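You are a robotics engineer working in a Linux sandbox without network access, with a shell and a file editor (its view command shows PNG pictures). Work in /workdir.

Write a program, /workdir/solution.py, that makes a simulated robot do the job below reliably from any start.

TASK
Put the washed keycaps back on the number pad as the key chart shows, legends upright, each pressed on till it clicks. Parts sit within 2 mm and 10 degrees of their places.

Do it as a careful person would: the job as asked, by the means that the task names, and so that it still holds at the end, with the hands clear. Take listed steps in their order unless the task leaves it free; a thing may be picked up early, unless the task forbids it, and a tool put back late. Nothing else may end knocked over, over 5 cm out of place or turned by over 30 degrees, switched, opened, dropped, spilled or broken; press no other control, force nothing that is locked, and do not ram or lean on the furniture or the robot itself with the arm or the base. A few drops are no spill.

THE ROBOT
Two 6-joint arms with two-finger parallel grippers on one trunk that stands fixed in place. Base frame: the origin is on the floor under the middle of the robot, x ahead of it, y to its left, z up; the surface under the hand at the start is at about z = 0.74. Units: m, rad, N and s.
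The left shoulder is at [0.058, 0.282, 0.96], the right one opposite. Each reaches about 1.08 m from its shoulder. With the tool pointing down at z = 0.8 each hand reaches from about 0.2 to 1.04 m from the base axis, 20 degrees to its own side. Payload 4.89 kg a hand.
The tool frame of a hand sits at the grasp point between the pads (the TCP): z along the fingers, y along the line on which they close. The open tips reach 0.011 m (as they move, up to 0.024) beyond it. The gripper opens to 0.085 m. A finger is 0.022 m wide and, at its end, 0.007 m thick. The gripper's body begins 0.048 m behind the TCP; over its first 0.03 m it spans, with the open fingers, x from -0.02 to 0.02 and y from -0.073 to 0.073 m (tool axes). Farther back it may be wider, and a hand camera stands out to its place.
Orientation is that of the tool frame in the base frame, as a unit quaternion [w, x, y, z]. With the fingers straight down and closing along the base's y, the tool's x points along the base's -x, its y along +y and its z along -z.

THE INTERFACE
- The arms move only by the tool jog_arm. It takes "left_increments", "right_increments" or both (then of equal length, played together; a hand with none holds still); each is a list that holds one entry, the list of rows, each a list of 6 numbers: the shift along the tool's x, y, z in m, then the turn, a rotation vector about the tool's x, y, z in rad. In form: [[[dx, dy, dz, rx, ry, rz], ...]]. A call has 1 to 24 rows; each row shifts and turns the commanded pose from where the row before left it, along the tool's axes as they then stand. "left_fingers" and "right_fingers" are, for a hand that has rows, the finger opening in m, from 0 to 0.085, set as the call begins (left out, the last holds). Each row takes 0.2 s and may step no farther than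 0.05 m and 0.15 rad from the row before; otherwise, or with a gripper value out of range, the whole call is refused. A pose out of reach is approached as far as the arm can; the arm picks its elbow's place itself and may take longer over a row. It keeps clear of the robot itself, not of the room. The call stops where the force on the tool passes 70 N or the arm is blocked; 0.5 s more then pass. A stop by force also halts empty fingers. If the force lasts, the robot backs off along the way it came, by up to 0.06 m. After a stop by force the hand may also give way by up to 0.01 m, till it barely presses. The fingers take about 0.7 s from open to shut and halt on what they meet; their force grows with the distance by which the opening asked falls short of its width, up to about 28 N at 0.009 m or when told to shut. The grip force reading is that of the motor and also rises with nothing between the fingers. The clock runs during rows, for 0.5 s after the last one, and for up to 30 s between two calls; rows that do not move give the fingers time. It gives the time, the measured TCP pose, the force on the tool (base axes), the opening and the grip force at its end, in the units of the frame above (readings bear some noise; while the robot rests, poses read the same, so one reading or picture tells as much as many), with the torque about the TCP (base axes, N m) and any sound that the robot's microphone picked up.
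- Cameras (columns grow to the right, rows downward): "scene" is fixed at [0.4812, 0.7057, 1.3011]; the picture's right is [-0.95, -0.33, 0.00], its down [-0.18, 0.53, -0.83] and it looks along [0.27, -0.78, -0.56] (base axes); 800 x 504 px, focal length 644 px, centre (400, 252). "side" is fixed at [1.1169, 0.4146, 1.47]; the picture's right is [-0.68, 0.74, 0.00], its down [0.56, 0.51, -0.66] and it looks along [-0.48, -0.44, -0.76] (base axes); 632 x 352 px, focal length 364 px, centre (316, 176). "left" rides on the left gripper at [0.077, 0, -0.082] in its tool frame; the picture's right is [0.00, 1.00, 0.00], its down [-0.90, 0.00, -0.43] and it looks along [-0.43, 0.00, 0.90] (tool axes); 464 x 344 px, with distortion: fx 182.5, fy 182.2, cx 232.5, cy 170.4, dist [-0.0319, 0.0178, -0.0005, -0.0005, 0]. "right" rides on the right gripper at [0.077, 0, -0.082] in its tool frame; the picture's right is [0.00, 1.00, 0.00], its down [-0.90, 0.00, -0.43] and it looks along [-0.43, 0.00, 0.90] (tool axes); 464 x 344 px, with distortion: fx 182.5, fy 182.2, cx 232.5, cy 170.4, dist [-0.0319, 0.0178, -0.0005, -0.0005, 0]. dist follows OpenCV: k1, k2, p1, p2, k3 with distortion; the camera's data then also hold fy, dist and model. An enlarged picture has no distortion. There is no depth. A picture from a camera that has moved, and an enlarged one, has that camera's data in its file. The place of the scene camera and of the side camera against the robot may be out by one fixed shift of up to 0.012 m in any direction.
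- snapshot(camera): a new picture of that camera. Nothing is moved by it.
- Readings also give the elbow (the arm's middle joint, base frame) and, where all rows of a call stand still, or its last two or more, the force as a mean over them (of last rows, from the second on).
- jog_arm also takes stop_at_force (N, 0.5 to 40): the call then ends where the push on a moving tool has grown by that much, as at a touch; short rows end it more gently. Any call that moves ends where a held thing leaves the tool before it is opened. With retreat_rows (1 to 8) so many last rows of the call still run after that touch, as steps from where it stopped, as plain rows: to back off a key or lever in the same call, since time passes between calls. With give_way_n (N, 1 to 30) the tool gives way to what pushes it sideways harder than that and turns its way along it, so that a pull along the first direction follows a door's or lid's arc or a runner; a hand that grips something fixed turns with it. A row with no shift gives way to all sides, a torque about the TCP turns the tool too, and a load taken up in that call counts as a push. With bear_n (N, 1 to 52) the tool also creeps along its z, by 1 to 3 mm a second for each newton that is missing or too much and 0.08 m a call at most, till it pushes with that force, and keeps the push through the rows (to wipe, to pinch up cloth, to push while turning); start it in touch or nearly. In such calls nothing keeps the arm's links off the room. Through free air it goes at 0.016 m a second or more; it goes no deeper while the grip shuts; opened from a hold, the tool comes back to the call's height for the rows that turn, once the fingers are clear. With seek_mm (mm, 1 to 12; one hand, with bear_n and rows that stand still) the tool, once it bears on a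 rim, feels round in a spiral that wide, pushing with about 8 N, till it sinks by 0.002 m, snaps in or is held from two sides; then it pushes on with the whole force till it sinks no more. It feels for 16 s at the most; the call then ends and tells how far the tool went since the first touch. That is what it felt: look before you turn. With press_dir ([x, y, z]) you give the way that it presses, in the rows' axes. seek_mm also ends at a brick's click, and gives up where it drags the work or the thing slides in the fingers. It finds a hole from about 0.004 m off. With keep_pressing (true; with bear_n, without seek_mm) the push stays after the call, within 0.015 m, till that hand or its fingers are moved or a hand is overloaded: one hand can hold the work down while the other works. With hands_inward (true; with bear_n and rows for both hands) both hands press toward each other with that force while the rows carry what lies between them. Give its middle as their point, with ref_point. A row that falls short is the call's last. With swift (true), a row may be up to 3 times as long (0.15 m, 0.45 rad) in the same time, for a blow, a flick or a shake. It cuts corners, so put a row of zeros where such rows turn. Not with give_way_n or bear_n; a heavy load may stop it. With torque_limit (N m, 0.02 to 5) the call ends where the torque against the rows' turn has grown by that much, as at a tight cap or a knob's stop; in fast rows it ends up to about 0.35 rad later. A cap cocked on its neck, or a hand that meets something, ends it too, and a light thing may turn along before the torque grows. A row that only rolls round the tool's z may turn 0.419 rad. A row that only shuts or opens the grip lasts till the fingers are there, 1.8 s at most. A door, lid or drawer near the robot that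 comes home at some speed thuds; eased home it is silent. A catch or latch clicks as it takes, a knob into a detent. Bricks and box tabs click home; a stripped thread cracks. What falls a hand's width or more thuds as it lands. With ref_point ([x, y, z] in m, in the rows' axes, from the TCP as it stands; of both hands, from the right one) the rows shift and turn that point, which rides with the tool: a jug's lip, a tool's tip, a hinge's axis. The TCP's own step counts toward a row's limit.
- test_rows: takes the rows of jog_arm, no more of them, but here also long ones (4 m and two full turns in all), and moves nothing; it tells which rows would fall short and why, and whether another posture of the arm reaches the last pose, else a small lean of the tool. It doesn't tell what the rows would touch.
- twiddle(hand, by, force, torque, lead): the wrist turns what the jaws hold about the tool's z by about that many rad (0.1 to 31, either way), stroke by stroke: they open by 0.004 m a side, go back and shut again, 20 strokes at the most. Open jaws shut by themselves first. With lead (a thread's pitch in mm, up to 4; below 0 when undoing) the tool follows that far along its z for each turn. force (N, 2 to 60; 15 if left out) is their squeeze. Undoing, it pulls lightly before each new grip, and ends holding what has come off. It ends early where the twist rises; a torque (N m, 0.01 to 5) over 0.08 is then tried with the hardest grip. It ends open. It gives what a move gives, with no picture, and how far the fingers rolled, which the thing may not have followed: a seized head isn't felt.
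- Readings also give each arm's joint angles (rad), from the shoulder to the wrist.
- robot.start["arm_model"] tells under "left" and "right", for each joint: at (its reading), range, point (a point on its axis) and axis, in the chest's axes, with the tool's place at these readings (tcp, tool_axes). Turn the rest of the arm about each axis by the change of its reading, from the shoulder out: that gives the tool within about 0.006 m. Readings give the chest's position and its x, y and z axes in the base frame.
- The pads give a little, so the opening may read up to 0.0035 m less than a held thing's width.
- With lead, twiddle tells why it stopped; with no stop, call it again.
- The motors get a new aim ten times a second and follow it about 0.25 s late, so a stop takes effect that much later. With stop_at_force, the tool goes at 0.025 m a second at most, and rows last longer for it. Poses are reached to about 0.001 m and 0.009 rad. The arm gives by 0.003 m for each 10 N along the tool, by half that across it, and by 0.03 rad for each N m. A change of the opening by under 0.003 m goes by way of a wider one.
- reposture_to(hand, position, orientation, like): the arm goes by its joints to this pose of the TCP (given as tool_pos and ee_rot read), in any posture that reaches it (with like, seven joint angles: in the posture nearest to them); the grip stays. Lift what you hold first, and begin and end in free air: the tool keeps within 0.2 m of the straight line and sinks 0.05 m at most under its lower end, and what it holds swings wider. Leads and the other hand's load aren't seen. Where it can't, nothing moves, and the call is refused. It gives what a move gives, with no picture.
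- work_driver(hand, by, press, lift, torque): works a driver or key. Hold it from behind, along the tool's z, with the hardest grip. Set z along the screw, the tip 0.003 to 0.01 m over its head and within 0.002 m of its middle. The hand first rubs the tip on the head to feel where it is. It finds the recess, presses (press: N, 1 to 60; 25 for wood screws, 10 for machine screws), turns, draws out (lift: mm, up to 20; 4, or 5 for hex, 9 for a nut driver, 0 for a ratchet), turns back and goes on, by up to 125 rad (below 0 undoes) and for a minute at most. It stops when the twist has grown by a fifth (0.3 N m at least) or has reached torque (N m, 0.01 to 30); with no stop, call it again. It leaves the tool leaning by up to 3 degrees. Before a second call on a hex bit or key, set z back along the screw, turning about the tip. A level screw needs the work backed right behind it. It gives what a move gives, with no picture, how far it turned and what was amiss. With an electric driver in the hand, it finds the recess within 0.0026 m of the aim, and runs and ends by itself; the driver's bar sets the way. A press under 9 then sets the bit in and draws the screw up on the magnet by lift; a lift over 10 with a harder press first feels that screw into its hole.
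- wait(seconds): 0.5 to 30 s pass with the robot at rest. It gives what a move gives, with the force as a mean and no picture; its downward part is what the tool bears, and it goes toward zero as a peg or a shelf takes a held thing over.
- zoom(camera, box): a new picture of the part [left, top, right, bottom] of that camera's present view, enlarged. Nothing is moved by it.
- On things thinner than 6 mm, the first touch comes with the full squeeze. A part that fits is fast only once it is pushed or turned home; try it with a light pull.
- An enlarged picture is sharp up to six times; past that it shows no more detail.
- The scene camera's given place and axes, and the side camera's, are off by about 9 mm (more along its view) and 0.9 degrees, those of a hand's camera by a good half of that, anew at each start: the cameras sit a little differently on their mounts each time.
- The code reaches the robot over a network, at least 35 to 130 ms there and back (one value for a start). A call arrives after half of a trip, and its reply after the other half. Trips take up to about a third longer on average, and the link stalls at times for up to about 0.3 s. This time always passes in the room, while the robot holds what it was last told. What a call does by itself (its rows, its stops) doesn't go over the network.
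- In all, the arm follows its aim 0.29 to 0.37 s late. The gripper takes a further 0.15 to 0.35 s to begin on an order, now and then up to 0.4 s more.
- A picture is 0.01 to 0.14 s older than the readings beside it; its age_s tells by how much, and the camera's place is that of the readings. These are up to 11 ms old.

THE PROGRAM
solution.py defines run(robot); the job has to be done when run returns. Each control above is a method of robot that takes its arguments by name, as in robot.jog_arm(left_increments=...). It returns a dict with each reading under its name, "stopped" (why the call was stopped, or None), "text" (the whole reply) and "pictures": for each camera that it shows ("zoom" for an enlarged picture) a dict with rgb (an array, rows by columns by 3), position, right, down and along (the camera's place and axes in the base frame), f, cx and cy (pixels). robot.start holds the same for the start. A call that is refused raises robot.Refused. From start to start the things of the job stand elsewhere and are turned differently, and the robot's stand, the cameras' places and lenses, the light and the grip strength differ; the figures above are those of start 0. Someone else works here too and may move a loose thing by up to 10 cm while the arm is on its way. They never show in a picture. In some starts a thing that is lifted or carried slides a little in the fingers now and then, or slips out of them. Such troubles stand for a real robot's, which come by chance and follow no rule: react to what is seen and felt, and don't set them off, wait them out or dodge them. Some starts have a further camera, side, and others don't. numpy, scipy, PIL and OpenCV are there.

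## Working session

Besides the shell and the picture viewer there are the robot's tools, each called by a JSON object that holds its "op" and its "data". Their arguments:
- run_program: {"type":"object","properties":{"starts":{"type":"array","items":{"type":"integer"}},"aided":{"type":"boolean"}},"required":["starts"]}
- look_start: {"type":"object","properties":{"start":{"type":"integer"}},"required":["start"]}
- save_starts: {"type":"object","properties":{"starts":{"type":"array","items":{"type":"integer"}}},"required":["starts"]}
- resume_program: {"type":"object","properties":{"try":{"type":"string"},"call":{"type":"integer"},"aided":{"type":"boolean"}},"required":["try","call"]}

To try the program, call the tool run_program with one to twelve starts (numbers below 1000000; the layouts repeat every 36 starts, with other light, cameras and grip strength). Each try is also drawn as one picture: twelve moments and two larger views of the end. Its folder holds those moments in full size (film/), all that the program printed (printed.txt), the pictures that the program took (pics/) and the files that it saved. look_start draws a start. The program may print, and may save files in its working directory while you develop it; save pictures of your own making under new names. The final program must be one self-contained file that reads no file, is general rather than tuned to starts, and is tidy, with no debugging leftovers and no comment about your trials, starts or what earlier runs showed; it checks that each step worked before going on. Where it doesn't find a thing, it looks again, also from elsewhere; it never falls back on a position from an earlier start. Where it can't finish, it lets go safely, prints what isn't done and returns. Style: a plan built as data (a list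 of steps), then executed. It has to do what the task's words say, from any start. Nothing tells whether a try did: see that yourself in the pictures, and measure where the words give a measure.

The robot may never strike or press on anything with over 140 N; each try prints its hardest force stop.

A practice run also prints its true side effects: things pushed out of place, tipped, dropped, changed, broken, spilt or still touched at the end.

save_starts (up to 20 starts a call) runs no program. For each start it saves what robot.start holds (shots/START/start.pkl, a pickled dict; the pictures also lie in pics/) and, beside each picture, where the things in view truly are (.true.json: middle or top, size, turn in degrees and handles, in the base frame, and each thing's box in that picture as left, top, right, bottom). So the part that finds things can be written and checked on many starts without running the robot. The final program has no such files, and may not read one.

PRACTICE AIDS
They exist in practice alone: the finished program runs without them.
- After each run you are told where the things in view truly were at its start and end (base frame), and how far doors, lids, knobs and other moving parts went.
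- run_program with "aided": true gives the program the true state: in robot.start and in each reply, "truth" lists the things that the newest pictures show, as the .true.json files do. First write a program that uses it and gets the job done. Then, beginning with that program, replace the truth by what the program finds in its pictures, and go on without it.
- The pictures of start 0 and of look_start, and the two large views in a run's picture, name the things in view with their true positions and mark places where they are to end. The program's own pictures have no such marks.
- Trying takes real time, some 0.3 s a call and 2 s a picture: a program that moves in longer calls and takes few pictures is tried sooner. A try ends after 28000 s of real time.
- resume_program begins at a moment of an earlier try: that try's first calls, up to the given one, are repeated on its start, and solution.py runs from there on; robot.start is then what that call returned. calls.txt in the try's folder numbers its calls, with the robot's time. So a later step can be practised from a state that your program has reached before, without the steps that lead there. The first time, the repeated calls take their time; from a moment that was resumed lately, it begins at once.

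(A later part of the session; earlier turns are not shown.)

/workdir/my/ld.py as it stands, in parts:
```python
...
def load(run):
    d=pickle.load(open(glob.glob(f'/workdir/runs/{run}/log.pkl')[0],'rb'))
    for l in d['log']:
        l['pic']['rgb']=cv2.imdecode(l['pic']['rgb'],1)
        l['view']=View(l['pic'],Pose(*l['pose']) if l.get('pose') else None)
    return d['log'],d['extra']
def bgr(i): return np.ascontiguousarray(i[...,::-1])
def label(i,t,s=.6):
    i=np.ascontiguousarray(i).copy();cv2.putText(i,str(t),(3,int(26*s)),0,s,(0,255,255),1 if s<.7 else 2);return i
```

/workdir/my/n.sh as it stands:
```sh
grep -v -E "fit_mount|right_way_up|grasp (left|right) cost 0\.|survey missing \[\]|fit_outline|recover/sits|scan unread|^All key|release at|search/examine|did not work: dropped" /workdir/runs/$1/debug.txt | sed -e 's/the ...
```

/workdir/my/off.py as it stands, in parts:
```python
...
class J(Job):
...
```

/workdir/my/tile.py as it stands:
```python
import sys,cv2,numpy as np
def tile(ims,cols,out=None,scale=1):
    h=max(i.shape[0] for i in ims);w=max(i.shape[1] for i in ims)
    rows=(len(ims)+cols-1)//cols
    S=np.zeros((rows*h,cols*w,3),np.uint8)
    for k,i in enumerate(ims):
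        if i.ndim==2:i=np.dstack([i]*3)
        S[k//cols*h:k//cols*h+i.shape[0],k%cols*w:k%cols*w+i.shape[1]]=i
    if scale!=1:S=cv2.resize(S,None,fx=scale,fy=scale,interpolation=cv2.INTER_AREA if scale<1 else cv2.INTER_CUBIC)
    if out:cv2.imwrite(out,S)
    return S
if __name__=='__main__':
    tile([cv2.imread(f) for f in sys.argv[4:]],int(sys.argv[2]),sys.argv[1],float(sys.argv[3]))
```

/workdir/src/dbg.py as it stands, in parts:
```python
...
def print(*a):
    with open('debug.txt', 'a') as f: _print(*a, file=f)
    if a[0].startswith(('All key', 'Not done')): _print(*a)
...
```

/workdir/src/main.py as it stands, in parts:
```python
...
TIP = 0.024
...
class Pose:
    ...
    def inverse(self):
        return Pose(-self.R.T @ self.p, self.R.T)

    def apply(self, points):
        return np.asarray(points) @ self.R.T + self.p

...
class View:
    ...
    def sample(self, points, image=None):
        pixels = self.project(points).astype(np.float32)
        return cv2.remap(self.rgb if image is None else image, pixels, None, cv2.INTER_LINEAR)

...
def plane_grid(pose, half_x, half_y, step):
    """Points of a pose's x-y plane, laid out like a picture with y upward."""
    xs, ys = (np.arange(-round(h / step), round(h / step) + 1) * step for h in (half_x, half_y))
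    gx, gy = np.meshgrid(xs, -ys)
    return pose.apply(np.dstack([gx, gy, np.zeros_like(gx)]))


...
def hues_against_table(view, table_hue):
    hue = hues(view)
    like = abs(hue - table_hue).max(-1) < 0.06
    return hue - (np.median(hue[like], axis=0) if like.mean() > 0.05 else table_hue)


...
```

```bash
cd /workdir; cat src/dbg.py; cat src/exp8.py; cat src/exp9.py; cat my/ed.py; cat my/ld.py
```

```text
import pickle, time, sys, copy
np.set_printoptions(suppress=True, linewidth=200, precision=4)
_run = run
_print = print
def print(*a):
    with open('debug.txt', 'a') as f: _print(*a, file=f)
    if a[0].startswith(('All key', 'Not done')): _print(*a)
NAMES = dict(zip("num lock,divide,times,minus,one,two,three,four,five,six,seven,eight,nine,plus,enter,zero".split(","), "Num / x - 1 2 3 4 5 6 7 8 9 + Enter 0".split()))
class Spy:
    def __init__(s, robot):
        s.r = robot; s.start = robot.start; s.Refused = robot.Refused; s.log = []; s.n = 0; s.truth = {}; s.note(robot.start); s.extra = {}; s.last = robot.start; s.tag = ''; s.job = None
    def note(s, r):
        for t in r.get('truth') or []:
            s.truth[NAMES.get(t['name'].replace(' keycap', ''), 'Del' if 'keycap' in t['name'] else t['name'])] = dict(t, n=s.n)
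    def __getattr__(s, name):
        def call(**k):
            r = getattr(s.r, name)(**k); s.n += 1; s.note(r)
            if name == 'zoom':
                f = sys._getframe(1); st = []
                while f and len(st) < 12: st.append(f.f_code.co_name); f = f.f_back
                pic = dict(r['pictures']['zoom']); pic['rgb'] = cv2.imencode('.png', pic['rgb'])[1]
                h = sys._getframe(1).f_locals.get('self'); cp = (h.plain.pose.p, h.plain.pose.R) if isinstance(h, Hand) else None
                b = s.job.bench
                state = dict(pad=b.pad and (b.pad.p, b.pad.R), seated=set(b.seated), loose=[(c.size, c.pose.p, c.pose.R, c.name, c.rough) for c in b.loose], hue=getattr(h, 'table_hue', None))
                s.log.append(dict(pose=cp, n=s.n, cam=k['camera'], pic=pic, truth=dict(s.truth), stack=st, tag=s.tag, state=state, reading={a: b for a, b in s.last.items() if a.startswith(('left', 'right', 'clock'))}))
            elif 'clock' in r:
                s.last = r
                ex = [l for l in r['text'].split('\n') if not l.startswith(('left_', 'right_', 'clock', 'chest', 'left joints', 'right joints'))]
                if ex and (ex != ['heard: snap'] or sys._getframe(2).f_code.co_name != 'press'): print('   >> call', s.n, r['clock'], ' | '.join(ex)[:260], np.array(r[s.job.active.side + '_tool_pos']) if s.job.active else '')
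            return r
        return call
def run(robot):
    global SPY
    SPY = Spy(robot); t = time.time()
    try: _run(SPY)
    finally:
        if SPY.job: SPY.extra.update(bare=SPY.job.bench.bare, mounts={h.side: (h.mount.p, h.mount.R, h.table_hue) for h in SPY.job.hands})
        pickle.dump(dict(log=SPY.log, extra=SPY.extra), open('log.pkl', 'wb')); print('real', round(time.time() - t), 'cpu', round(time.process_time()))
def say(cap, name=None):
    if cap is None: return 'None'
    t = SPY.truth.get(cap.name or name)
    text = '%s%s at %s lean %.0f' % (cap.name, ' rough %s' % (cap.half * 2e3).round() if cap.rough else '', cap.middle.round(3), np.degrees(lean_of(cap.pose.R)))
    if t: text += ' | true-est %s yaw %.0f tilt %s' % (((t['centre'] - cap.middle) * 1e3).round(1), np.degrees(wrap(np.radians(t['yaw']) - heading(cap.pose.R[:, 0]))), t['tilt'])
    return text
def spy_on(owner, name, after):
    old = getattr(owner, name) if owner else globals()[name]
    def new(*a, **k):
        r = old(*a, **k); text = after(r, *a)
        if text: print('  ', SPY.n, name, text)
        return r
    setattr(owner, name, new) if owner else globals().__setitem__(name, new)
def _init(r, job, robot): SPY.job = job
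spy_on(Job, '__init__', _init)
spy_on(None, 'fit_mount', lambda r, s, *a: '%d views pad %s miss %.2f' % (len(s), r[1].p, r[2]))
spy_on(Job, 'survey', lambda r, job: 'missing %s' % job.bench.missing)
spy_on(Job, 'scan', lambda r, job, p: r and 'unread %s' % np.round(r, 3).tolist())
spy_on(Job, 'examine', lambda r, job, p: say(r, SPY.tag))
spy_on(Job, 'fallen_on_pad', lambda r, job: r and say(r, SPY.tag))
spy_on(None, 'fit_outline', lambda r, p, size, att, floor: len(p) > 1 and r[0] < 0.0006 and 'miss %.2f %d views %s' % (r[0] * 1e3, len(p), say(r[1], SPY.tag)))
spy_on(Job, 'grasp', lambda r, job, cap, grip: '%s cost %.1f tilt %.2f w %.4f F %.1f held %s %s' % (grip.hand.side, grip.cost, np.arcsin(grip.hand.pose.R[2, 0]), grip.hand.width, grip.hand.reading[grip.hand.side + '_finger_force'], (job.load.pose.p * 1e3).round(1), say(replace(job.load, pose=grip.hand.pose @ job.load.pose), SPY.tag)))
spy_on(Job, 'release', lambda r, job, goal, *a: 'at %s tilt %.2f' % (goal.p.round(3), np.arcsin(goal.R[2, 0])))
spy_on(None, 'right_way_up', lambda r, views, cap: '%d views, turned %.0f, %s' % (len(views), np.degrees(heading(cap.pose.R.T @ r.pose.R[:, 0])), [(int(np.angle(o, deg=True).round()), float(round(m * 1e3, 2))) for v in views for o, m in margins(v, r)]))
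def _legend(r, view, pose, names, slack, sweep):
    f = sys._getframe(2); who = f.f_code.co_name; up = f.f_back.f_code.co_name
    d = pose.inverse() @ r[1].pose; a = np.degrees(heading(d.R[:, 0]))
    odd = r[0] < (0.8 if who == 'put_on_stem' else 0.9) or norm(d.p) > 0.0012 or abs(a) > 3.5
    if who == 'sits_on_stem' and names[0] != SPY.tag and r[0] > 0.8: return
    if (who == 'fallen_on_pad' or up == 'inspect') and r[0] > 0.75 and abs(a) < 4 or up == 'sits_on_stem': return
    if odd or who == 'examine': return '%s/%s %s %.2f shift %s yaw %.0f w %.4f' % (up, who, r[1].name, r[0], (SPY.job.active.pose.R.T @ pose.R @ d.p * 1e3).round(1), a, SPY.job.active.width) + (say(named_cap(r[1].name, pose)).partition('|')[2])
spy_on(None, 'find_legend', _legend)
_ready = Job.make_ready
def make_ready(job, name):
    SPY.tag = name
    return _ready(job, name)
Job.make_ready = make_ready
def _rec(r, job, name):
    t = SPY.truth.get(name)
    if t and name in job.bench.last_place: return 'LIES %s %.0f mm from last place, pad-local %s tilt %s' % (name, 1e3 * norm((t['centre'] - job.bench.last_place[name])[:2]), (job.bench.pad.inverse().apply(t['centre']) * 1e3).round(), t['tilt'])
spy_on(Job, 'recover', _rec)

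_travel = Job.travel
_rng = None; _dropped = set()
def travel(job, hand, *goals, fingers=None):
    global _rng
    if _rng is None: _rng = np.random.default_rng(int(abs(sum(SPY.start['left_tool_pos'])) * 1e4))
    if sys._getframe(1).f_code.co_name == 'put_on_stem' and SPY.tag not in _dropped:
        _dropped.add(SPY.tag)
        if _rng.random() < 0.35:
            a, b = goals[0], goals[-1]; u = _rng.uniform(0.55, 1.1)
            at = lambda s: Pose(a.p + (b.p - a.p) * min(s, 1), b.R)
            _travel(job, hand, *goals[:-1], at(u - 0.12))
            hand.move(at(u), fingers=0.045); hand.move(fingers=0)
            print('#### DROP', SPY.n, SPY.tag, 'at', (job.bench.pad.inverse().apply(hand.pose.p) * 1e3).round(), 'seated', len(job.bench.seated))
            raise Trouble('dropped')
    return _travel(job, hand, *goals, fingers=fingers)
Job.travel = travel
_plan = make_plan
def make_plan(job, done, failures):
    if max(failures.values(), default=0) >= 6 or SPY.n > 1000 or SPY.extra.get('nf', 0) >= 2: return []
    return _plan(job, done, failures)
_locate = Job.locate
def locate(job, name):
    try: return _locate(job, name)
    except Trouble as t:
        if 'not found' in str(t): SPY.extra['nf'] = SPY.extra.get('nf', 0) + 1
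        raise
Job.locate = locate

_plan = make_plan
def make_plan(job, done, failures): return [s for s in _plan(job, done, failures) if s[1] in ((), ('Num',), ('7',), ('+',))]
_move = Hand.move
def move(h, *g, **k):
    t = SPY.last['clock']; r = _move(h, *g, **k)
    if SPY.tag: print('move', sys._getframe(1).f_code.co_name, len(g), k.get('fingers'), 'dt %.1f w %.4f F %.1f z %.4f' % (SPY.last['clock'] - t, h.width, h.reading[h.side + '_finger_force'], h.pose.p[2]))
    return r
Hand.move = move
def sub(path, old, new):
    s=open('/workdir/src/'+path).read()
    assert s.count(old)==1, (path, s.count(old), old[:80])
    open('/workdir/src/'+path,'w').write(s.replace(old,new))
import sys,pickle,glob,os;sys.path.insert(0,'/workdir/src');sys.path.insert(0,'/workdir/my')
if os.path.exists('/workdir/src/main.py'): from main import *
else: from core import *
from tile import tile
np.set_printoptions(suppress=True, linewidth=200, precision=4)
def load(run):
    d=pickle.load(open(glob.glob(f'/workdir/runs/{run}/log.pkl')[0],'rb'))
    for l in d['log']:
        l['pic']['rgb']=cv2.imdecode(l['pic']['rgb'],1)
        l['view']=View(l['pic'],Pose(*l['pose']) if l.get('pose') else None)
    return d['log'],d['extra']
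def bgr(i): return np.ascontiguousarray(i[...,::-1])
def label(i,t,s=.6):
    i=np.ascontiguousarray(i).copy();cv2.putText(i,str(t),(3,int(26*s)),0,s,(0,255,255),1 if s<.7 else 2);return i
```

```bash
cd /workdir; ls runs/028_start33 runs/028_start33/film; sh my/n.sh 028_start33 200 | tail -80
```

```text
runs/028_start33:
calls.txt
debug.txt
film
film.png
log.pkl
pics
printed.txt
solution.py

runs/028_start33/film:
00_0s.png
01_32s.png
02_75s.png
03_116s.png
04_167s.png
05_239s.png
06_301s.png
07_433s.png
08_596s.png
09_739s.png
10_866s.png
11_1008s.png
   73 survey missing ['3']
#### DROP 204 9 at [-6. 15. 65.] seated 6
   208 recover LIES 9 19 mm from last place, pad-local [-19.   2.  35.] tilt 99
   212 fallen_on_pad None rough [19. 22.] at [0.82  0.058 0.776] lean 0 | true-est [ 2.3  1.  -1.4] yaw -86 tilt 99
   216 grasp left cost 1.7 tilt 0.00 w 0.0167 F 3.3 held [ -5.1   0.  -10.5] None rough [19. 22.] at [0.82  0.058 0.776] lean 0 | true-est [6.3 0.  2.6] yaw -94 tilt 59
   >> call 218 379.6 stopped in row 24 (left hand): the force on the tool changed by as much as was asked; the commanded pose now lies on the row's line, as far along as the tool got [0.78   0.1394 0.
   231 find_legend new/examine 3 0.54 shift [ 2.2 10.1 -0. ] yaw -90 w 0.0401 true-est [241.8  98.3   0.1] yaw 170 tilt 0
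   231 examine None at [0.785 0.139 0.748] lean 97 | true-est [ 0.4 -0.5 -0.1] yaw -91 tilt 97
   235 grasp left cost 2.6 tilt -0.77 w 0.0176 F 3.1 held [ 5.2 -0.  -1.9] None at [0.785 0.139 0.748] lean 97 | true-est [ 0.4  0.5 -0.1] yaw -91 tilt 97
   289 find_legend put_on_stem/sits_on_stem 5 1.00 shift [-1.4 -0.2 -0. ] yaw 0 w 0.0224 true-est [ 1.  -0.5  1.1] yaw 0 tilt 0
#### DROP 301 6 at [ 9.  1. 65.] seated 9
   305 recover LIES 6 1 mm from last place, pad-local [10.  0. 32.] tilt 0
#### DROP 337 2 at [ 25. -10.  65.] seated 11
   341 recover LIES 2 4 mm from last place, pad-local [29. -8. 28.] tilt 97
   346 fallen_on_pad None rough [15. 22.] at [0.81  0.013 0.776] lean 0 | true-est [ 1.8 -2.3 -8.4] yaw 1 tilt 97
   350 grasp left cost 1.5 tilt 0.00 w 0.0180 F 3.6 held [-0.2  0.  -9.4] None rough [15. 22.] at [0.811 0.013 0.776] lean 0 | true-est [-0.6 -0.1 -7.4] yaw -72 tilt 91
   >> call 352 661.1 stopped in row 21 (left hand): the force on the tool changed by as much as was asked; the commanded pose now lies on the row's line, as far along as the tool got [0.7094 0.0002 0.
   365 find_legend new/examine 2 0.53 shift [-8.  -1.2 -0. ] yaw 174 w 0.0404 true-est [-0.5 -0.6  2.1] yaw -32 tilt 97
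   365 examine None at [0.709 0.    0.748] lean 97 | true-est [ 0.2 -0.  -0.1] yaw 180 tilt 97
   372 grasp right cost 2.2 tilt -0.64 w 0.0176 F 3.8 held [ 5.7 -0.  -2.1] None at [ 0.709 -0.     0.748] lean 97 | true-est [ 0.4 -0.7 -0.1] yaw -173 tilt 97
   411 find_legend new/examine 3 0.46 shift [ 20.3 -15.4  -4. ] yaw 98 w 0.0403 true-est [30.2 61.4  0.1] yaw 170 tilt 0
   411 examine None
   428 find_legend new/examine 3 0.51 shift [ 2.7 20.9 -0.3] yaw 164 w 0.0400 true-est [ 79.8 531.8   0.1] yaw 170 tilt 0
   428 examine None
   430 examine None
   457 find_legend new/examine 3 0.51 shift [ 17.6 -25.6  -0. ] yaw -84 w 0.0403 true-est [146.6 534.8   0.1] yaw 170 tilt 0
   457 examine None
make_ready 3 did not work: the cap was not found
   465 find_legend new/fallen_on_pad 6 0.98 shift [ 0.3 -0.1  0. ] yaw 4 w 0.0396 true-est [ 0.  -0.4  0.1] yaw 3 tilt 0
   484 find_legend new/examine 3 0.54 shift [-15.2 -12.    1.6] yaw 105 w 0.0398 true-est [ 79.7 530.1   0.1] yaw 170 tilt 0
   484 examine None
   509 find_legend new/examine 3 0.53 shift [ 17.2 -26.7   0.1] yaw 90 w 0.0400 true-est [130.6 722.    0.1] yaw 170 tilt 0
   509 examine None
make_ready 3 did not work: the cap was not found
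Not done, these caps are not clicked on: +, 3, Enter, 0, Del
real 1320 cpu 68
```

```bash
cd /workdir; ls my shots shots/33 | head -120; cat my/off.py; cat my/ends.py
```

```text
my:
base.py
build.sh
cal1.py
cal2.py
cal3.py
cal4.py
ed.py
ends.py
layouts.pkl
ld.py
map.py
mc.py
mc2.py
mklegends.py
n.sh
note.sh
o.png
off.py
reach.py
sheet.py
sheet0.png
sheet1.png
sheet2.png
simcal.py
t1.py
t2.py
t3.py
t4.py
t5.py
t_guess.py
tile.py
tmpl.py
tops.pkl
tops2.pkl
tops2.py
tops3.py
v1.png
v2.png
yaws.py
zs.py

shots:
0
1
10
11
12
13
14
15
16
17
18
19
2
20
21
22
23
24
25
26
27
28
29
3
30
31
32
33
34
35
4
5
6
7
8
9

shots/33:
pics
start.pkl
from ld import *
class J(Job):
    def __init__(s,l,extra=None):
        s.bench=Bench(); st=l['state']; s.bench.pad=Pose(*st['pad']); s.bench.seated=st['seated']
        s.bench.loose=[Cap(a,Pose(p,R),n,r) for a,p,R,n,r in st['loose']]
        s.active=type('H',(),dict(table_hue=st['hue']))
        if extra: s.bench.bare=extra['bare'].copy(); s.bench.note_bare(l['view'],np.zeros(l['view'].rgb.shape[:2],np.uint8))
import sys,glob,json,os
from ld import *
ims=[]
for d in sorted(sum((glob.glob(f'/workdir/runs/{a}*') for a in sys.argv[1:]),[])):
    f=sorted(glob.glob(d+'/pics/*.png')+glob.glob(d+'/pics/*.jpg'),key=lambda f:int(os.path.basename(f).split('_')[0]))[-1]
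    im=cv2.imread(f); ims.append(label(im[20:-20,50:-50],os.path.basename(d)))
tile(ims,4,'o.png',.9)
```

View /workdir/runs/028_start33/film.png

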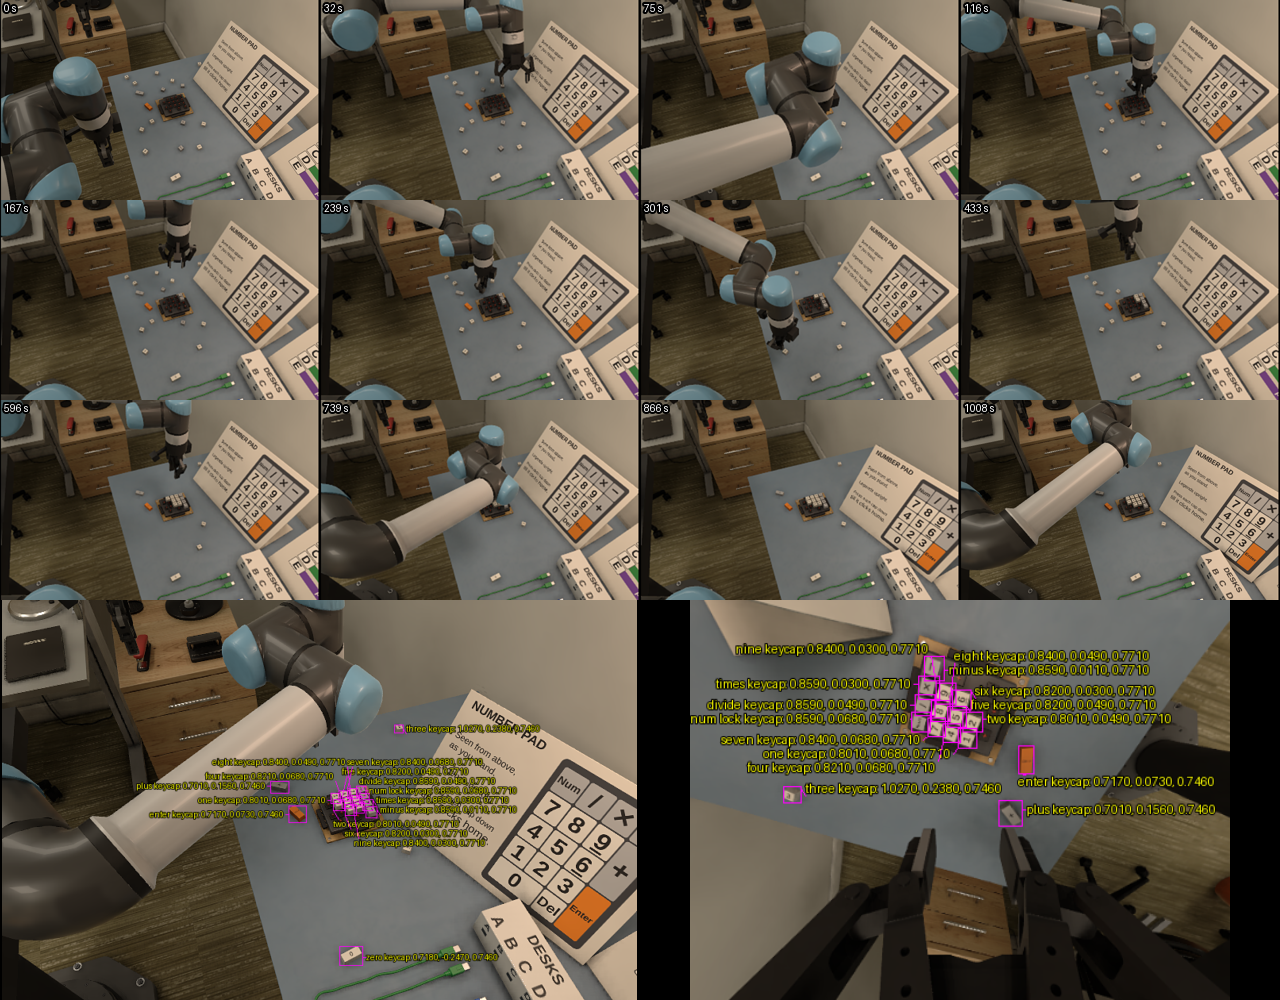

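```bash
cd /workdir; ls shots/33/pics; python3 -c "
import json
for f in ['scene','left','right','side']:
    try: d=json.load(open(f'shots/33/pics/000_{f}.true.json'))
    except Exception as e: print(e); continue
    for t in (d if isinstance(d,list) else d.get('things',d)):
        if 'keycap' not in t['name'] or 'three' in t['name']: print(f,t)
"; cat runs/028_start33/printed.txt | tail -30 | cut -c1-400
```

```text
000_left.json
000_left.png
000_left.true.json
000_right.json
000_right.png
000_right.true.json
000_scene.json
000_scene.png
000_scene.true.json
000_side.json
000_side.png
000_side.true.json
scene {'name': 'three keycap', 'centre': [1.027, 0.238, 0.746], 'size': [0.018, 0.018, 0.012], 'yaw': 170.0, 'tilt': 0, 'foot_top_z': [0.74, 0.752], 'box': [494, 157, 505, 167]}
left {'name': 'three keycap', 'centre': [1.027, 0.238, 0.746], 'size': [0.018, 0.018, 0.012], 'yaw': 170.0, 'tilt': 0, 'foot_top_z': [0.74, 0.752], 'box': [228, 259, 235, 266]}
right {'name': 'three keycap', 'centre': [1.027, 0.238, 0.746], 'size': [0.018, 0.018, 0.012], 'yaw': 170.0, 'tilt': 0, 'foot_top_z': [0.74, 0.752]}
side {'name': 'three keycap', 'centre': [1.027, 0.238, 0.746], 'size': [0.018, 0.018, 0.012], 'yaw': 170.0, 'tilt': 0, 'foot_top_z': [0.74, 0.752], 'box': [204, 307, 213, 318]}
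Not done, these caps are not clicked on: +, 3, Enter, 0, Del
```

```bash
cd /workdir/my; cat > t6.py <<'E'
from off import *
log,extra=load('028_start33')
ims=[]
for l in log:
    if 395<=l['n']<=470:
        r=l['reading']; s=l['cam']
        pad=Pose(*l['state']['pad'])
        w,*xyz=r[s+'_ee_rot']; R=Rotation.from_quat([*xyz,w]).as_matrix()
        print(l['n'],r['clock'],s,[x for x in l['stack'] if x not in('new','call','<genexpr>')][:4],(pad.inverse().apply(np.array(r[s+'_tool_pos'])+R[:,2]*TIP)*1e3).round(),(pad.R.T@R[:,2]).round(2),(pad.R.T@R[:,0]).round(2))
        ims.append(label(bgr(l['view'].rgb),l['n']))
tile(ims[:42],7,'o.png',.42)
E
python3 t6.py
```

```text
397 752.3 right ['look', 'look_closely', 'look_at_pad', 'inspect'] [-61. -33. 178.] [-0.02  0.04 -1.  ] [ 0.95  0.31 -0.01]
399 756.3 right ['look', 'look_down', 'scan', 'search'] [  5.  13. 219.] [-0.04  0.09 -1.  ] [-0.   -1.   -0.09]
401 760.5 right ['look', 'look_closely', 'look_at_pad', 'fallen_on_pad'] [-62. -33. 178.] [-0.02  0.04 -1.  ] [ 0.95  0.31 -0.  ]
403 765.2 right ['look', 'look_down', 'scan', 'search'] [ 35.  83. 219.] [-0.08  0.23 -0.97] [-0.01 -0.97 -0.23]
404 765.2 right ['look', 'scan', 'search', 'locate'] [ 35.  83. 219.] [-0.08  0.23 -0.97] [-0.01 -0.97 -0.23]
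407 775.2 left ['look', 'look_closely', 'examine', 'search'] [-216.  179.   68.] [ 0.02  0.2  -0.98] [ 0.98 -0.19 -0.02]
409 778.8 left ['look', 'look_closely', 'examine', 'search'] [ -9. 154.  70.] [ 0.04  0.34 -0.94] [-0.11 -0.93 -0.34]
411 781.2 left ['look', 'look_closely', 'examine', 'search'] [-206.  172.   95.] [ 0.03  0.2  -0.98] [-0.12 -0.97 -0.2 ]
413 787.2 left ['look', 'look_down', 'scan', 'search'] [ 21. -98. 211.] [ 0.  0. -1.] [-0. -1. -0.]
415 790.2 left ['look', 'look_down', 'scan', 'search'] [-171.  101.  214.] [ 0.01  0.1  -1.  ] [-0.  -1.  -0.1]
417 792.8 left ['look', 'look_down', 'scan', 'search'] [-168.  -89.  210.] [-0.  0. -1.] [-0. -1.  0.]
420 800.6 right ['look', 'look_down', 'scan', 'search'] [218. 102. 221.] [-0.01  0.1  -1.  ] [-0.  -1.  -0.1]
421 800.6 right ['look', 'scan', 'search', 'locate'] [218. 102. 221.] [-0.01  0.1  -1.  ] [-0.  -1.  -0.1]
422 800.6 right ['look', 'scan', 'search', 'locate'] [218. 102. 221.] [-0.01  0.1  -1.  ] [-0.  -1.  -0.1]
424 804.9 right ['look', 'look_closely', 'examine', 'search'] [254. 126.  77.] [-0.    0.05 -1.  ] [ 1.   -0.08 -0.01]
426 808.5 right ['look', 'look_closely', 'examine', 'search'] [398. 133. 105.] [-0.  0. -1.] [-0.01 -1.   -0.  ]
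428 810.9 right ['look', 'look_closely', 'examine', 'search'] [200. 138.  77.] [ 0.   0.1 -1. ] [-0.01 -1.   -0.1 ]
430 816.4 right ['look', 'look_closely', 'examine', 'search'] [255. 148.  79.] [ 0.    0.1  -0.99] [-0.07 -0.99 -0.1 ]
432 819.2 right ['look', 'look_down', 'scan', 'search'] [216. -88. 217.] [ 0.  0. -1.] [-0. -1. -0.]
435 826.9 left ['look', 'look_down', 'scan', 'search'] [-78.  31. 211.] [ 0.  0. -1.] [ 0. -1.  0.]
438 835.5 right ['look', 'look_down', 'scan', 'search'] [ 96.  34. 218.] [-0. -0. -1.] [-0. -1.  0.]
441 844.4 left ['look', 'look_down', 'scan', 'search'] [-103.  130.  212.] [ 0.03  0.2  -0.98] [-0.   -0.98 -0.2 ]
444 853.8 right ['look', 'look_down', 'scan', 'search'] [127. 120. 218.] [-0.05  0.24 -0.97] [-0.01 -0.97 -0.24]
447 862.3 left ['look', 'look_down', 'scan', 'search'] [-247.   32.  211.] [-0.  0. -1.] [-0. -1.  0.]
450 869.9 right ['look', 'look_down', 'scan', 'search'] [335.  34. 217.] [-0. -0. -1.] [ 0. -1. -0.]
451 869.9 right ['look', 'scan', 'search', 'locate'] [335.  34. 217.] [-0. -0. -1.] [ 0. -1. -0.]
453 874.0 right ['look', 'look_closely', 'examine', 'search'] [256.  63.  77.] [-0. -0. -1.] [ 1.   -0.08  0.  ]
455 877.4 right ['look', 'look_closely', 'examine', 'search'] [463.  75.  76.] [ 0.  0. -1.] [-0.01 -1.   -0.  ]
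457 880.2 right ['look', 'look_closely', 'examine', 'search'] [202.  78.  77.] [ 0.  0. -1.] [-0.01 -1.   -0.  ]
460 888.9 right ['look', 'look_closely', 'look_at_pad', 'recover'] [-61. -34. 176.] [-0.02  0.05 -1.  ] [ 0.95  0.31 -0.  ]
461 888.9 right ['look', 'sits_on_stem', 'sits_on_stem', 'recover'] [-61. -34. 176.] [-0.02  0.05 -1.  ] [ 0.95  0.31 -0.  ]
463 893.1 right ['look', 'look_down', 'scan', 'search'] [  3.  14. 220.] [-0.04  0.09 -1.  ] [-0.01 -1.   -0.09]
465 897.3 right ['look', 'look_closely', 'look_at_pad', 'fallen_on_pad'] [-62. -35. 178.] [-0.02  0.04 -1.  ] [ 0.95  0.32 -0.01]
467 902.1 right ['look', 'look_down', 'scan', 'search'] [ 33.  82. 219.] [-0.08  0.23 -0.97] [-0.01 -0.97 -0.23]
469 904.8 right ['look', 'look_down', 'scan', 'search'] [ 15. -97. 216.] [-0.  0. -1.] [ 0. -1. -0.]
```

View /workdir/my/o.png

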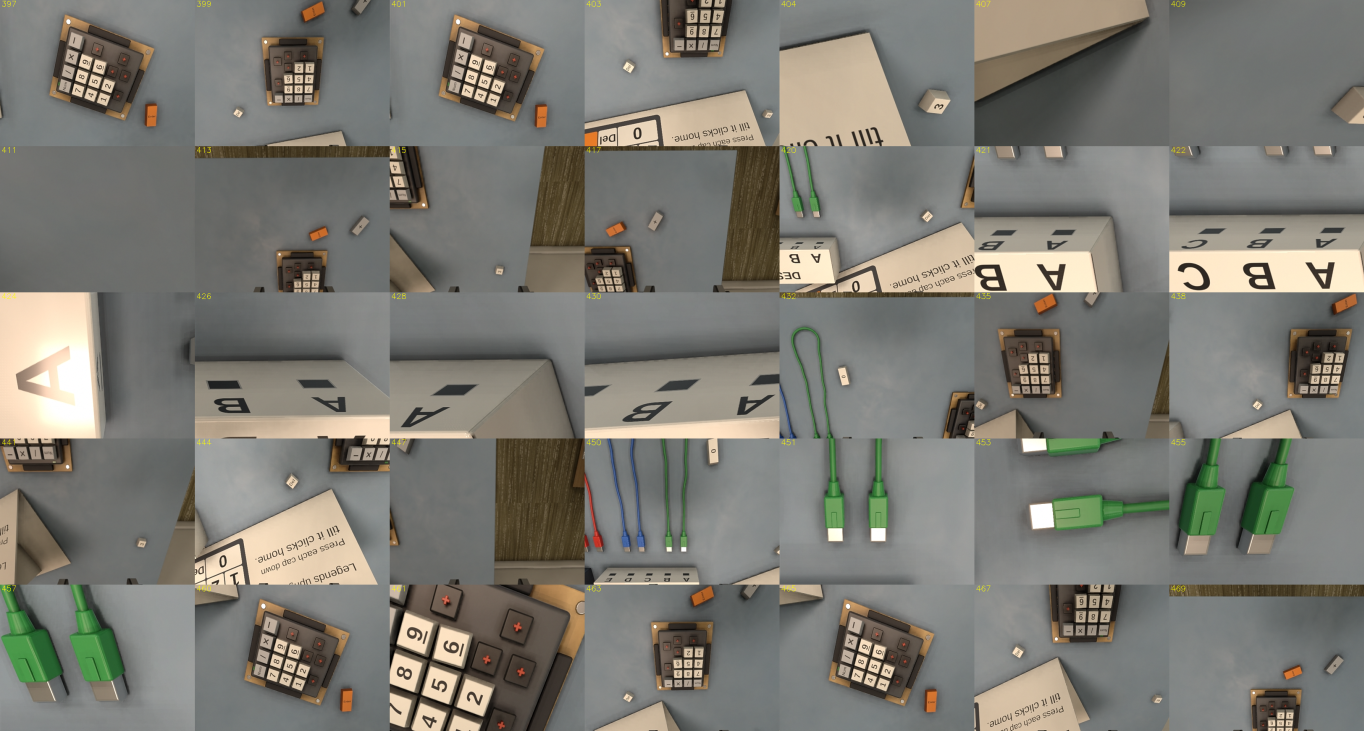

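```bash
cd /workdir/my; cat > t7.py <<'E'
from ld import *
d=pickle.load(open('layouts.pkl','rb'))
print(type(d), list(d.items())[0] if isinstance(d,dict) else d[0])
E
python3 t7.py | cut -c1-1500; cat map.py; ls ../runs | sed 's/_start/ /' | awk '{a[$2]=a[$2]" "$1} END{for(k in a) print k":"a[k]}' | sort -n
```

```text
<class 'dict'> (0, (array([0.82, 0.09]), {'num lock keycap': {'name': 'num lock keycap', 'centre': [0.717, -0.088, 0.746], 'size': [0.018, 0.018, 0.012], 'yaw': 136.0, 'tilt': 0, 'foot_top_z': [0.74, 0.752], 'box': [63, 191, 76, 202]}, 'divide keycap': {'name': 'divide keycap', 'centre': [0.686, 0.257, 0.746], 'size': [0.018, 0.018, 0.012], 'yaw': -179.0, 'tilt': 0, 'foot_top_z': [0.74, 0.752], 'box': [217, 181, 225, 190]}, 'times keycap': {'name': 'times keycap', 'centre': [0.869, -0.073, 0.746], 'size': [0.018, 0.018, 0.012], 'yaw': -175.0, 'tilt': 0, 'foot_top_z': [0.74, 0.752], 'box': [91, 241, 102, 249]}, 'minus keycap': {'name': 'minus keycap', 'centre': [0.767, 0.261, 0.746], 'size': [0.018, 0.018, 0.012], 'yaw': -158.0, 'tilt': 0, 'foot_top_z': [0.74, 0.752], 'box': [219, 210, 228, 220]}, 'one keycap': {'name': 'one keycap', 'centre': [0.729, 0.314, 0.746], 'size': [0.018, 0.018, 0.012], 'yaw': 148.0, 'tilt': 0, 'foot_top_z': [0.74, 0.752], 'box': [241, 197, 251, 207]}, 'two keycap': {'name': 'two keycap', 'centre': [0.769, 0.313, 0.746], 'size': [0.018, 0.018, 0.012], 'yaw': -112.0, 'tilt': 0, 'foot_top_z': [0.74, 0.752], 'box': [240, 211, 250, 220]}, 'three keycap': {'name': 'three keycap', 'centre': [0.799, -0.022, 0.746], 'size': [0.018, 0.018, 0.012], 'yaw': 136.0, 'tilt': 0, 'foot_top_z': [0.74, 0.752], 'box': [103, 220, 115, 230]}, 'four keycap': {'name': 'four keycap', 'centre': [0.683, -0.015, 0.746], 'size': [0.018, 0.018, 0.012], 'yaw':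 127.0, 'tilt': 0, 'f
import sys;sys.path.insert(0,'my')
from ld import *
import json
L,X_=load('007_start0')
pad=Pose(*X_['pad'])
grid=plane_grid(pad,.45,.35,.001)
acc=[];
for l in L:
    if l['tag']=='survey':
        v=l['view'];im=v.sample(grid).astype('f4');im[im.sum(2)==0]=np.nan;acc.append(im)
M=np.nan_to_num(np.nanmedian(acc,0)).astype('u1')
d=pickle.load(open(f'shots/0/start.pkl','rb'))
e=View(d['pictures']['right'],X_['right']);p=d['pictures']['right']
e.rgb=cv2.undistort(e.rgb,np.array([[p['f'],0,p['cx']],[0,p['fy'],p['cy']],[0,0,1]]),p['dist'])
im=e.sample(grid);M[M.sum(2)==0]=im[M.sum(2)==0]
M=bgr(M);out={}
for s in range(36):
    d=pickle.load(open(f'shots/{s}/start.pkl','rb'))
    g=np.array([g[:2] for c,p in d['pictures'].items() for g in pad_guesses(View(p),1)]);g=np.median(g,0)
    pp=np.round((g-[.82,.09])/.05)*.05+[.82,.09]
    T={}
    for f in glob.glob(f'shots/{s}/pics/*.true.json'):
        for t in json.load(open(f))['things']: T[t['name']]=t
    if s==3: continue
    out[s]=(pp,T)
    for t in T.values():
        q=np.array(t['centre'][:2])-pp;cv2.circle(M,(int(450-q[1]*1e3),int(350-q[0]*1e3)),2,(0,0,255),-1)
print({s:v[0].round(2).tolist() for s,v in out.items()});pickle.dump(out,open('my/layouts.pkl','wb'))
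cv2.imwrite('my/v1.png',M)
0: 003 004 005 006 007 008 009 010 011 015 022
1: 012 013 014 015 021 022 027
2: 013 015
3: 012 014 020 025
4: 012 014
5: 013 015 021 022 027
6: 013 015
7: 013 015 021 025
8: 012 015 021
9: 013 015 021
10: 015 016 017 018 019 020 021 027
11: 007 015 021 022
12: 015 025 027
13: 007 015 021
14: 023 027
15: 023 024 025
16: 023 024 025
17: 023 024 025 026
18: 023 027
19: 023 024
20: 023 027
21: 023 027
22: 023 025
23: 023 024
24: 023 025
25: 023 024
26: 028
27: 028
28: 028
29: 028
30: 028
31: 028
32: 028
33: 028
34: 028
35: 028
```

```bash
cd /workdir/my; cat > t7.py <<'E'
from off import *
import main,json
main.FARTHEST_BEHIND_PAD=9
lay=pickle.load(open('layouts.pkl','rb'))
ims=[];maps={}
for s in range(36):
    runs=sorted(glob.glob(f'/workdir/runs/*_start{s}/log.pkl'))
    log,extra=load(runs[-1].split('/')[-2])
    L=[l for l in log if 'survey' in l['stack'] and 'look_down' in l['stack']]
    if not L or 'state' not in L[0]: print(s,'no state'); continue
    j=J(L[-1]); pad=j.bench.pad
    grid=plane_grid(pad,.4,.36,.002); acc=np.zeros(grid.shape,'u1'); bare=np.zeros(grid.shape[:2],bool)
    for l in L:
        v=l['view']; m=np.uint8(abs(hues_against_table(v,l['state']['hue'])).max(-1)<.08)
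        im=v.sample(grid); b=v.sample(grid,m*255)>200
        put=(b|((acc.sum(2)==0)))&~bare; acc[put]=im[put]; bare|=b
    T={}
    for f in glob.glob(f'../shots/{s}/pics/*.true.json'):
        for t in json.load(open(f))['things']: T[t['name']]=t
    loc=np.array([pad.inverse().apply(t['centre'])[:2] for t in T.values()])
    im=bgr(acc)
    for q in loc: cv2.circle(im,(int(200+q[0]*500),int(180-q[1]*500)),7,(0,0,255),1)
    print(s,pad.p.round(3),len(T),'x',(loc[:,0].min()*1e3).round(),(loc[:,0].max()*1e3).round(),'y',(loc[:,1].min()*1e3).round(),(loc[:,1].max()*1e3).round(),[(q*1e3).round().tolist() for q in loc if q[1]>.12])
    ims.append(label(im,s)); maps[s]=(bare,loc)
pickle.dump(maps,open('maps.pkl','wb'))
tile(ims[:18],5,'o.png',.75);tile(ims[18:],5,'v1.png',.75)
E
python3 t7.py
```

```text
0 no state
1 [0.82 0.09 0.74] 16 x -115.0 167.0 y -183.0 136.0 [[-99.0, 136.0]]
2 [0.82 0.04 0.74] 16 x -231.0 246.0 y -160.0 115.0 []
3 [0.622 0.537 0.74 ] 16 x -203.0 226.0 y -180.0 96.0 []
4 [0.87 0.09 0.74] 16 x -223.0 276.0 y -198.0 114.0 []
5 [0.82 0.04 0.74] 16 x -204.0 290.0 y -187.0 149.0 [[-150.0, 149.0]]
6 [0.82 0.04 0.74] 16 x -199.0 256.0 y -179.0 101.0 []
7 [0.87 0.04 0.74] 16 x -205.0 239.0 y -189.0 119.0 []
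8 [0.82 0.09 0.74] 16 x -250.0 223.0 y -187.0 147.0 [[223.0, 147.0]]
9 [0.82 0.04 0.74] 16 x -251.0 207.0 y -196.0 95.0 []
10 [0.82 0.14 0.74] 16 x -204.0 284.0 y -157.0 103.0 []
11 no state
12 [0.82 0.04 0.74] 16 x -205.0 273.0 y -195.0 115.0 []
13 [0.87 0.09 0.74] 16 x -212.0 229.0 y -179.0 174.0 [[225.0, 174.0], [11.0, 134.0]]
14 [0.82 0.04 0.74] 16 x -169.0 260.0 y -189.0 94.0 []
15 [0.82  0.09  0.739] 16 x -196.0 241.0 y -170.0 137.0 [[113.0, 137.0]]
16 [0.82 0.09 0.74] 16 x -205.0 219.0 y -160.0 105.0 []
17 [0.82 0.04 0.74] 16 x -220.0 275.0 y -190.0 117.0 []
18 [0.82 0.04 0.74] 16 x -176.0 218.0 y -201.0 125.0 [[-18.0, 125.0]]
19 [0.82 0.04 0.74] 16 x -195.0 186.0 y -148.0 132.0 [[160.0, 132.0]]
20 [0.82 0.04 0.74] 16 x -194.0 272.0 y -177.0 110.0 []
21 [0.82 0.04 0.74] 16 x -229.0 267.0 y -188.0 155.0 [[-120.0, 150.0], [-7.0, 155.0], [54.0, 135.0]]
22 [0.82 0.04 0.74] 16 x -233.0 278.0 y -194.0 147.0 [[-185.0, 147.0]]
23 [0.82 0.04 0.74] 16 x -244.0 180.0 y -178.0 129.0 [[-57.0, 129.0]]
24 [0.82 0.04 0.74] 16 x -216.0 262.0 y -188.0 103.0 []
25 [0.82 0.09 0.74] 16 x -219.0 284.0 y -203.0 46.0 []
26 [0.82 0.09 0.74] 16 x -215.0 272.0 y -199.0 123.0 [[-22.0, 123.0], [228.0, 121.0]]
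27 [0.82 0.04 0.74] 16 x -207.0 269.0 y -173.0 140.0 [[-205.0, 140.0], [75.0, 138.0]]
28 [0.87 0.09 0.74] 16 x -225.0 270.0 y -197.0 110.0 []
29 [0.87 0.09 0.74] 16 x -186.0 240.0 y -170.0 164.0 [[-186.0, 164.0]]
30 [0.82 0.04 0.74] 16 x -190.0 279.0 y -190.0 99.0 []
31 [0.82 0.04 0.74] 16 x -222.0 264.0 y -181.0 105.0 []
32 [0.87 0.09 0.74] 16 x -218.0 203.0 y -193.0 134.0 [[-61.0, 134.0], [-125.0, 134.0]]
33 [0.82 0.04 0.74] 16 x -227.0 287.0 y -174.0 207.0 [[-198.0, 207.0]]
34 [0.82 0.04 0.74] 16 x -218.0 290.0 y -195.0 117.0 []
35 [0.82 0.04 0.74] 16 x -227.0 189.0 y -183.0 126.0 [[-59.0, 126.0]]
```

View /workdir/my/v1.png

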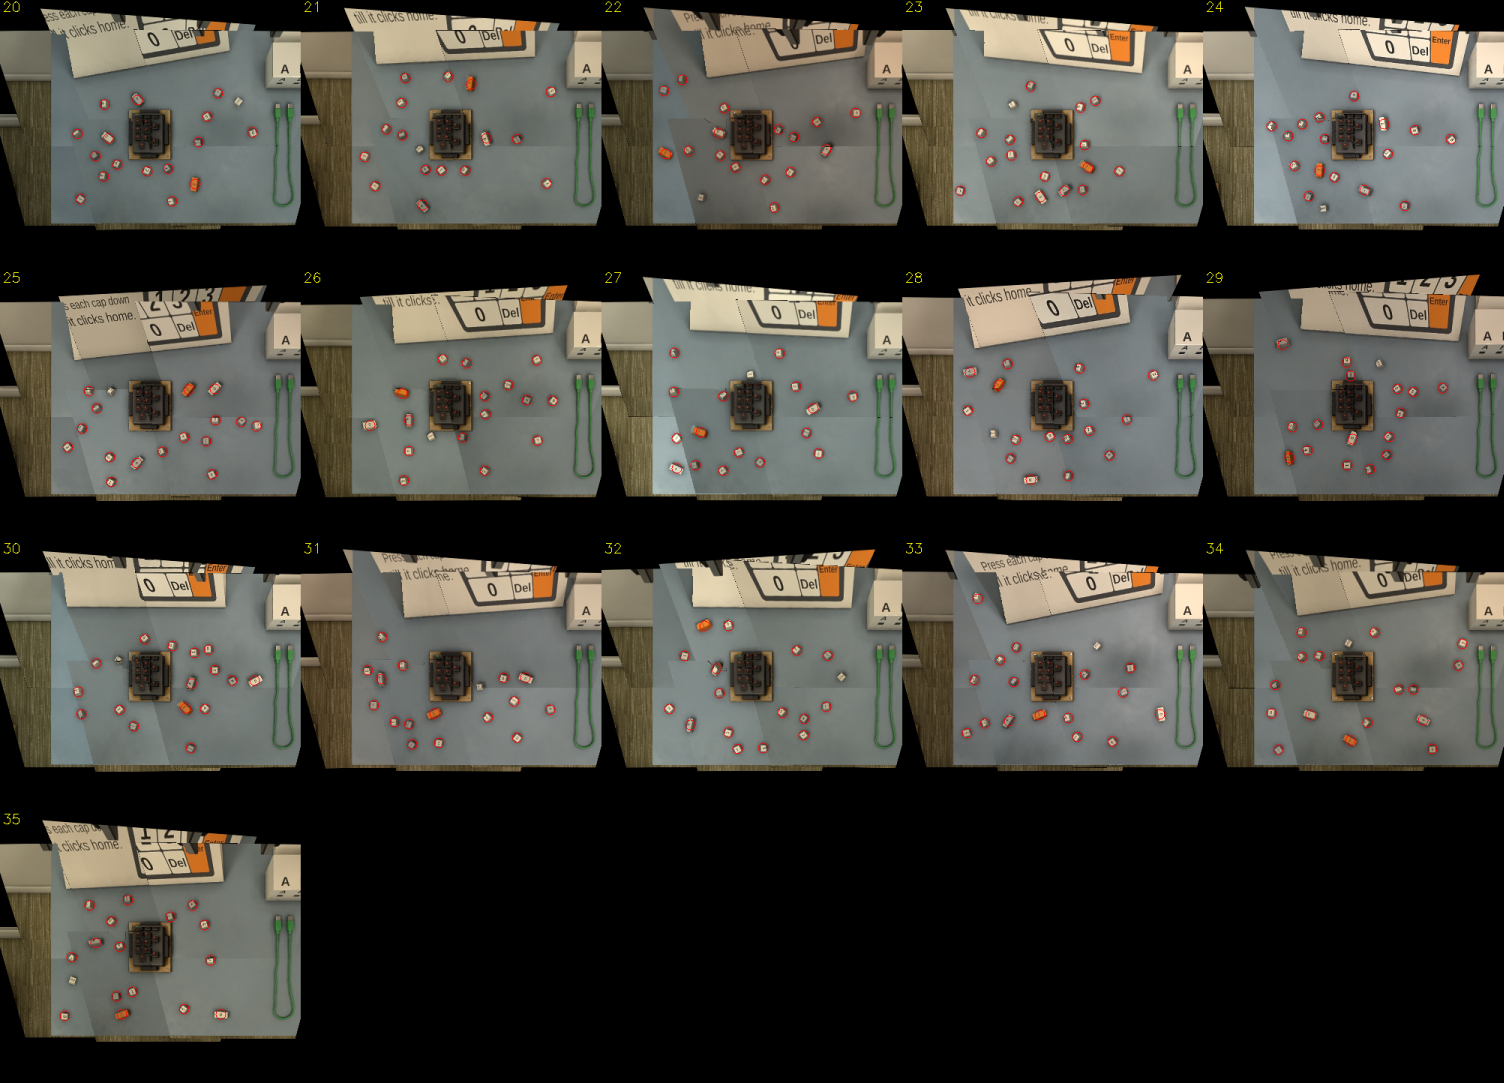

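```bash
cd /workdir/my; python3 -c "
import cv2,numpy as np
a=cv2.imread('../shots/33/pics/000_scene.png');b=cv2.imread('../shots/33/pics/000_side.png')
print(a.shape,b.shape)
o=np.zeros((a.shape[0]+b.shape[0],max(a.shape[1],b.shape[1]),3),'u1');o[:a.shape[0],:a.shape[1]]=a;o[a.shape[0]:,:b.shape[1]]=b
cv2.imwrite('o.png',o)"
```

```text
(504, 800, 3) (352, 632, 3)
```

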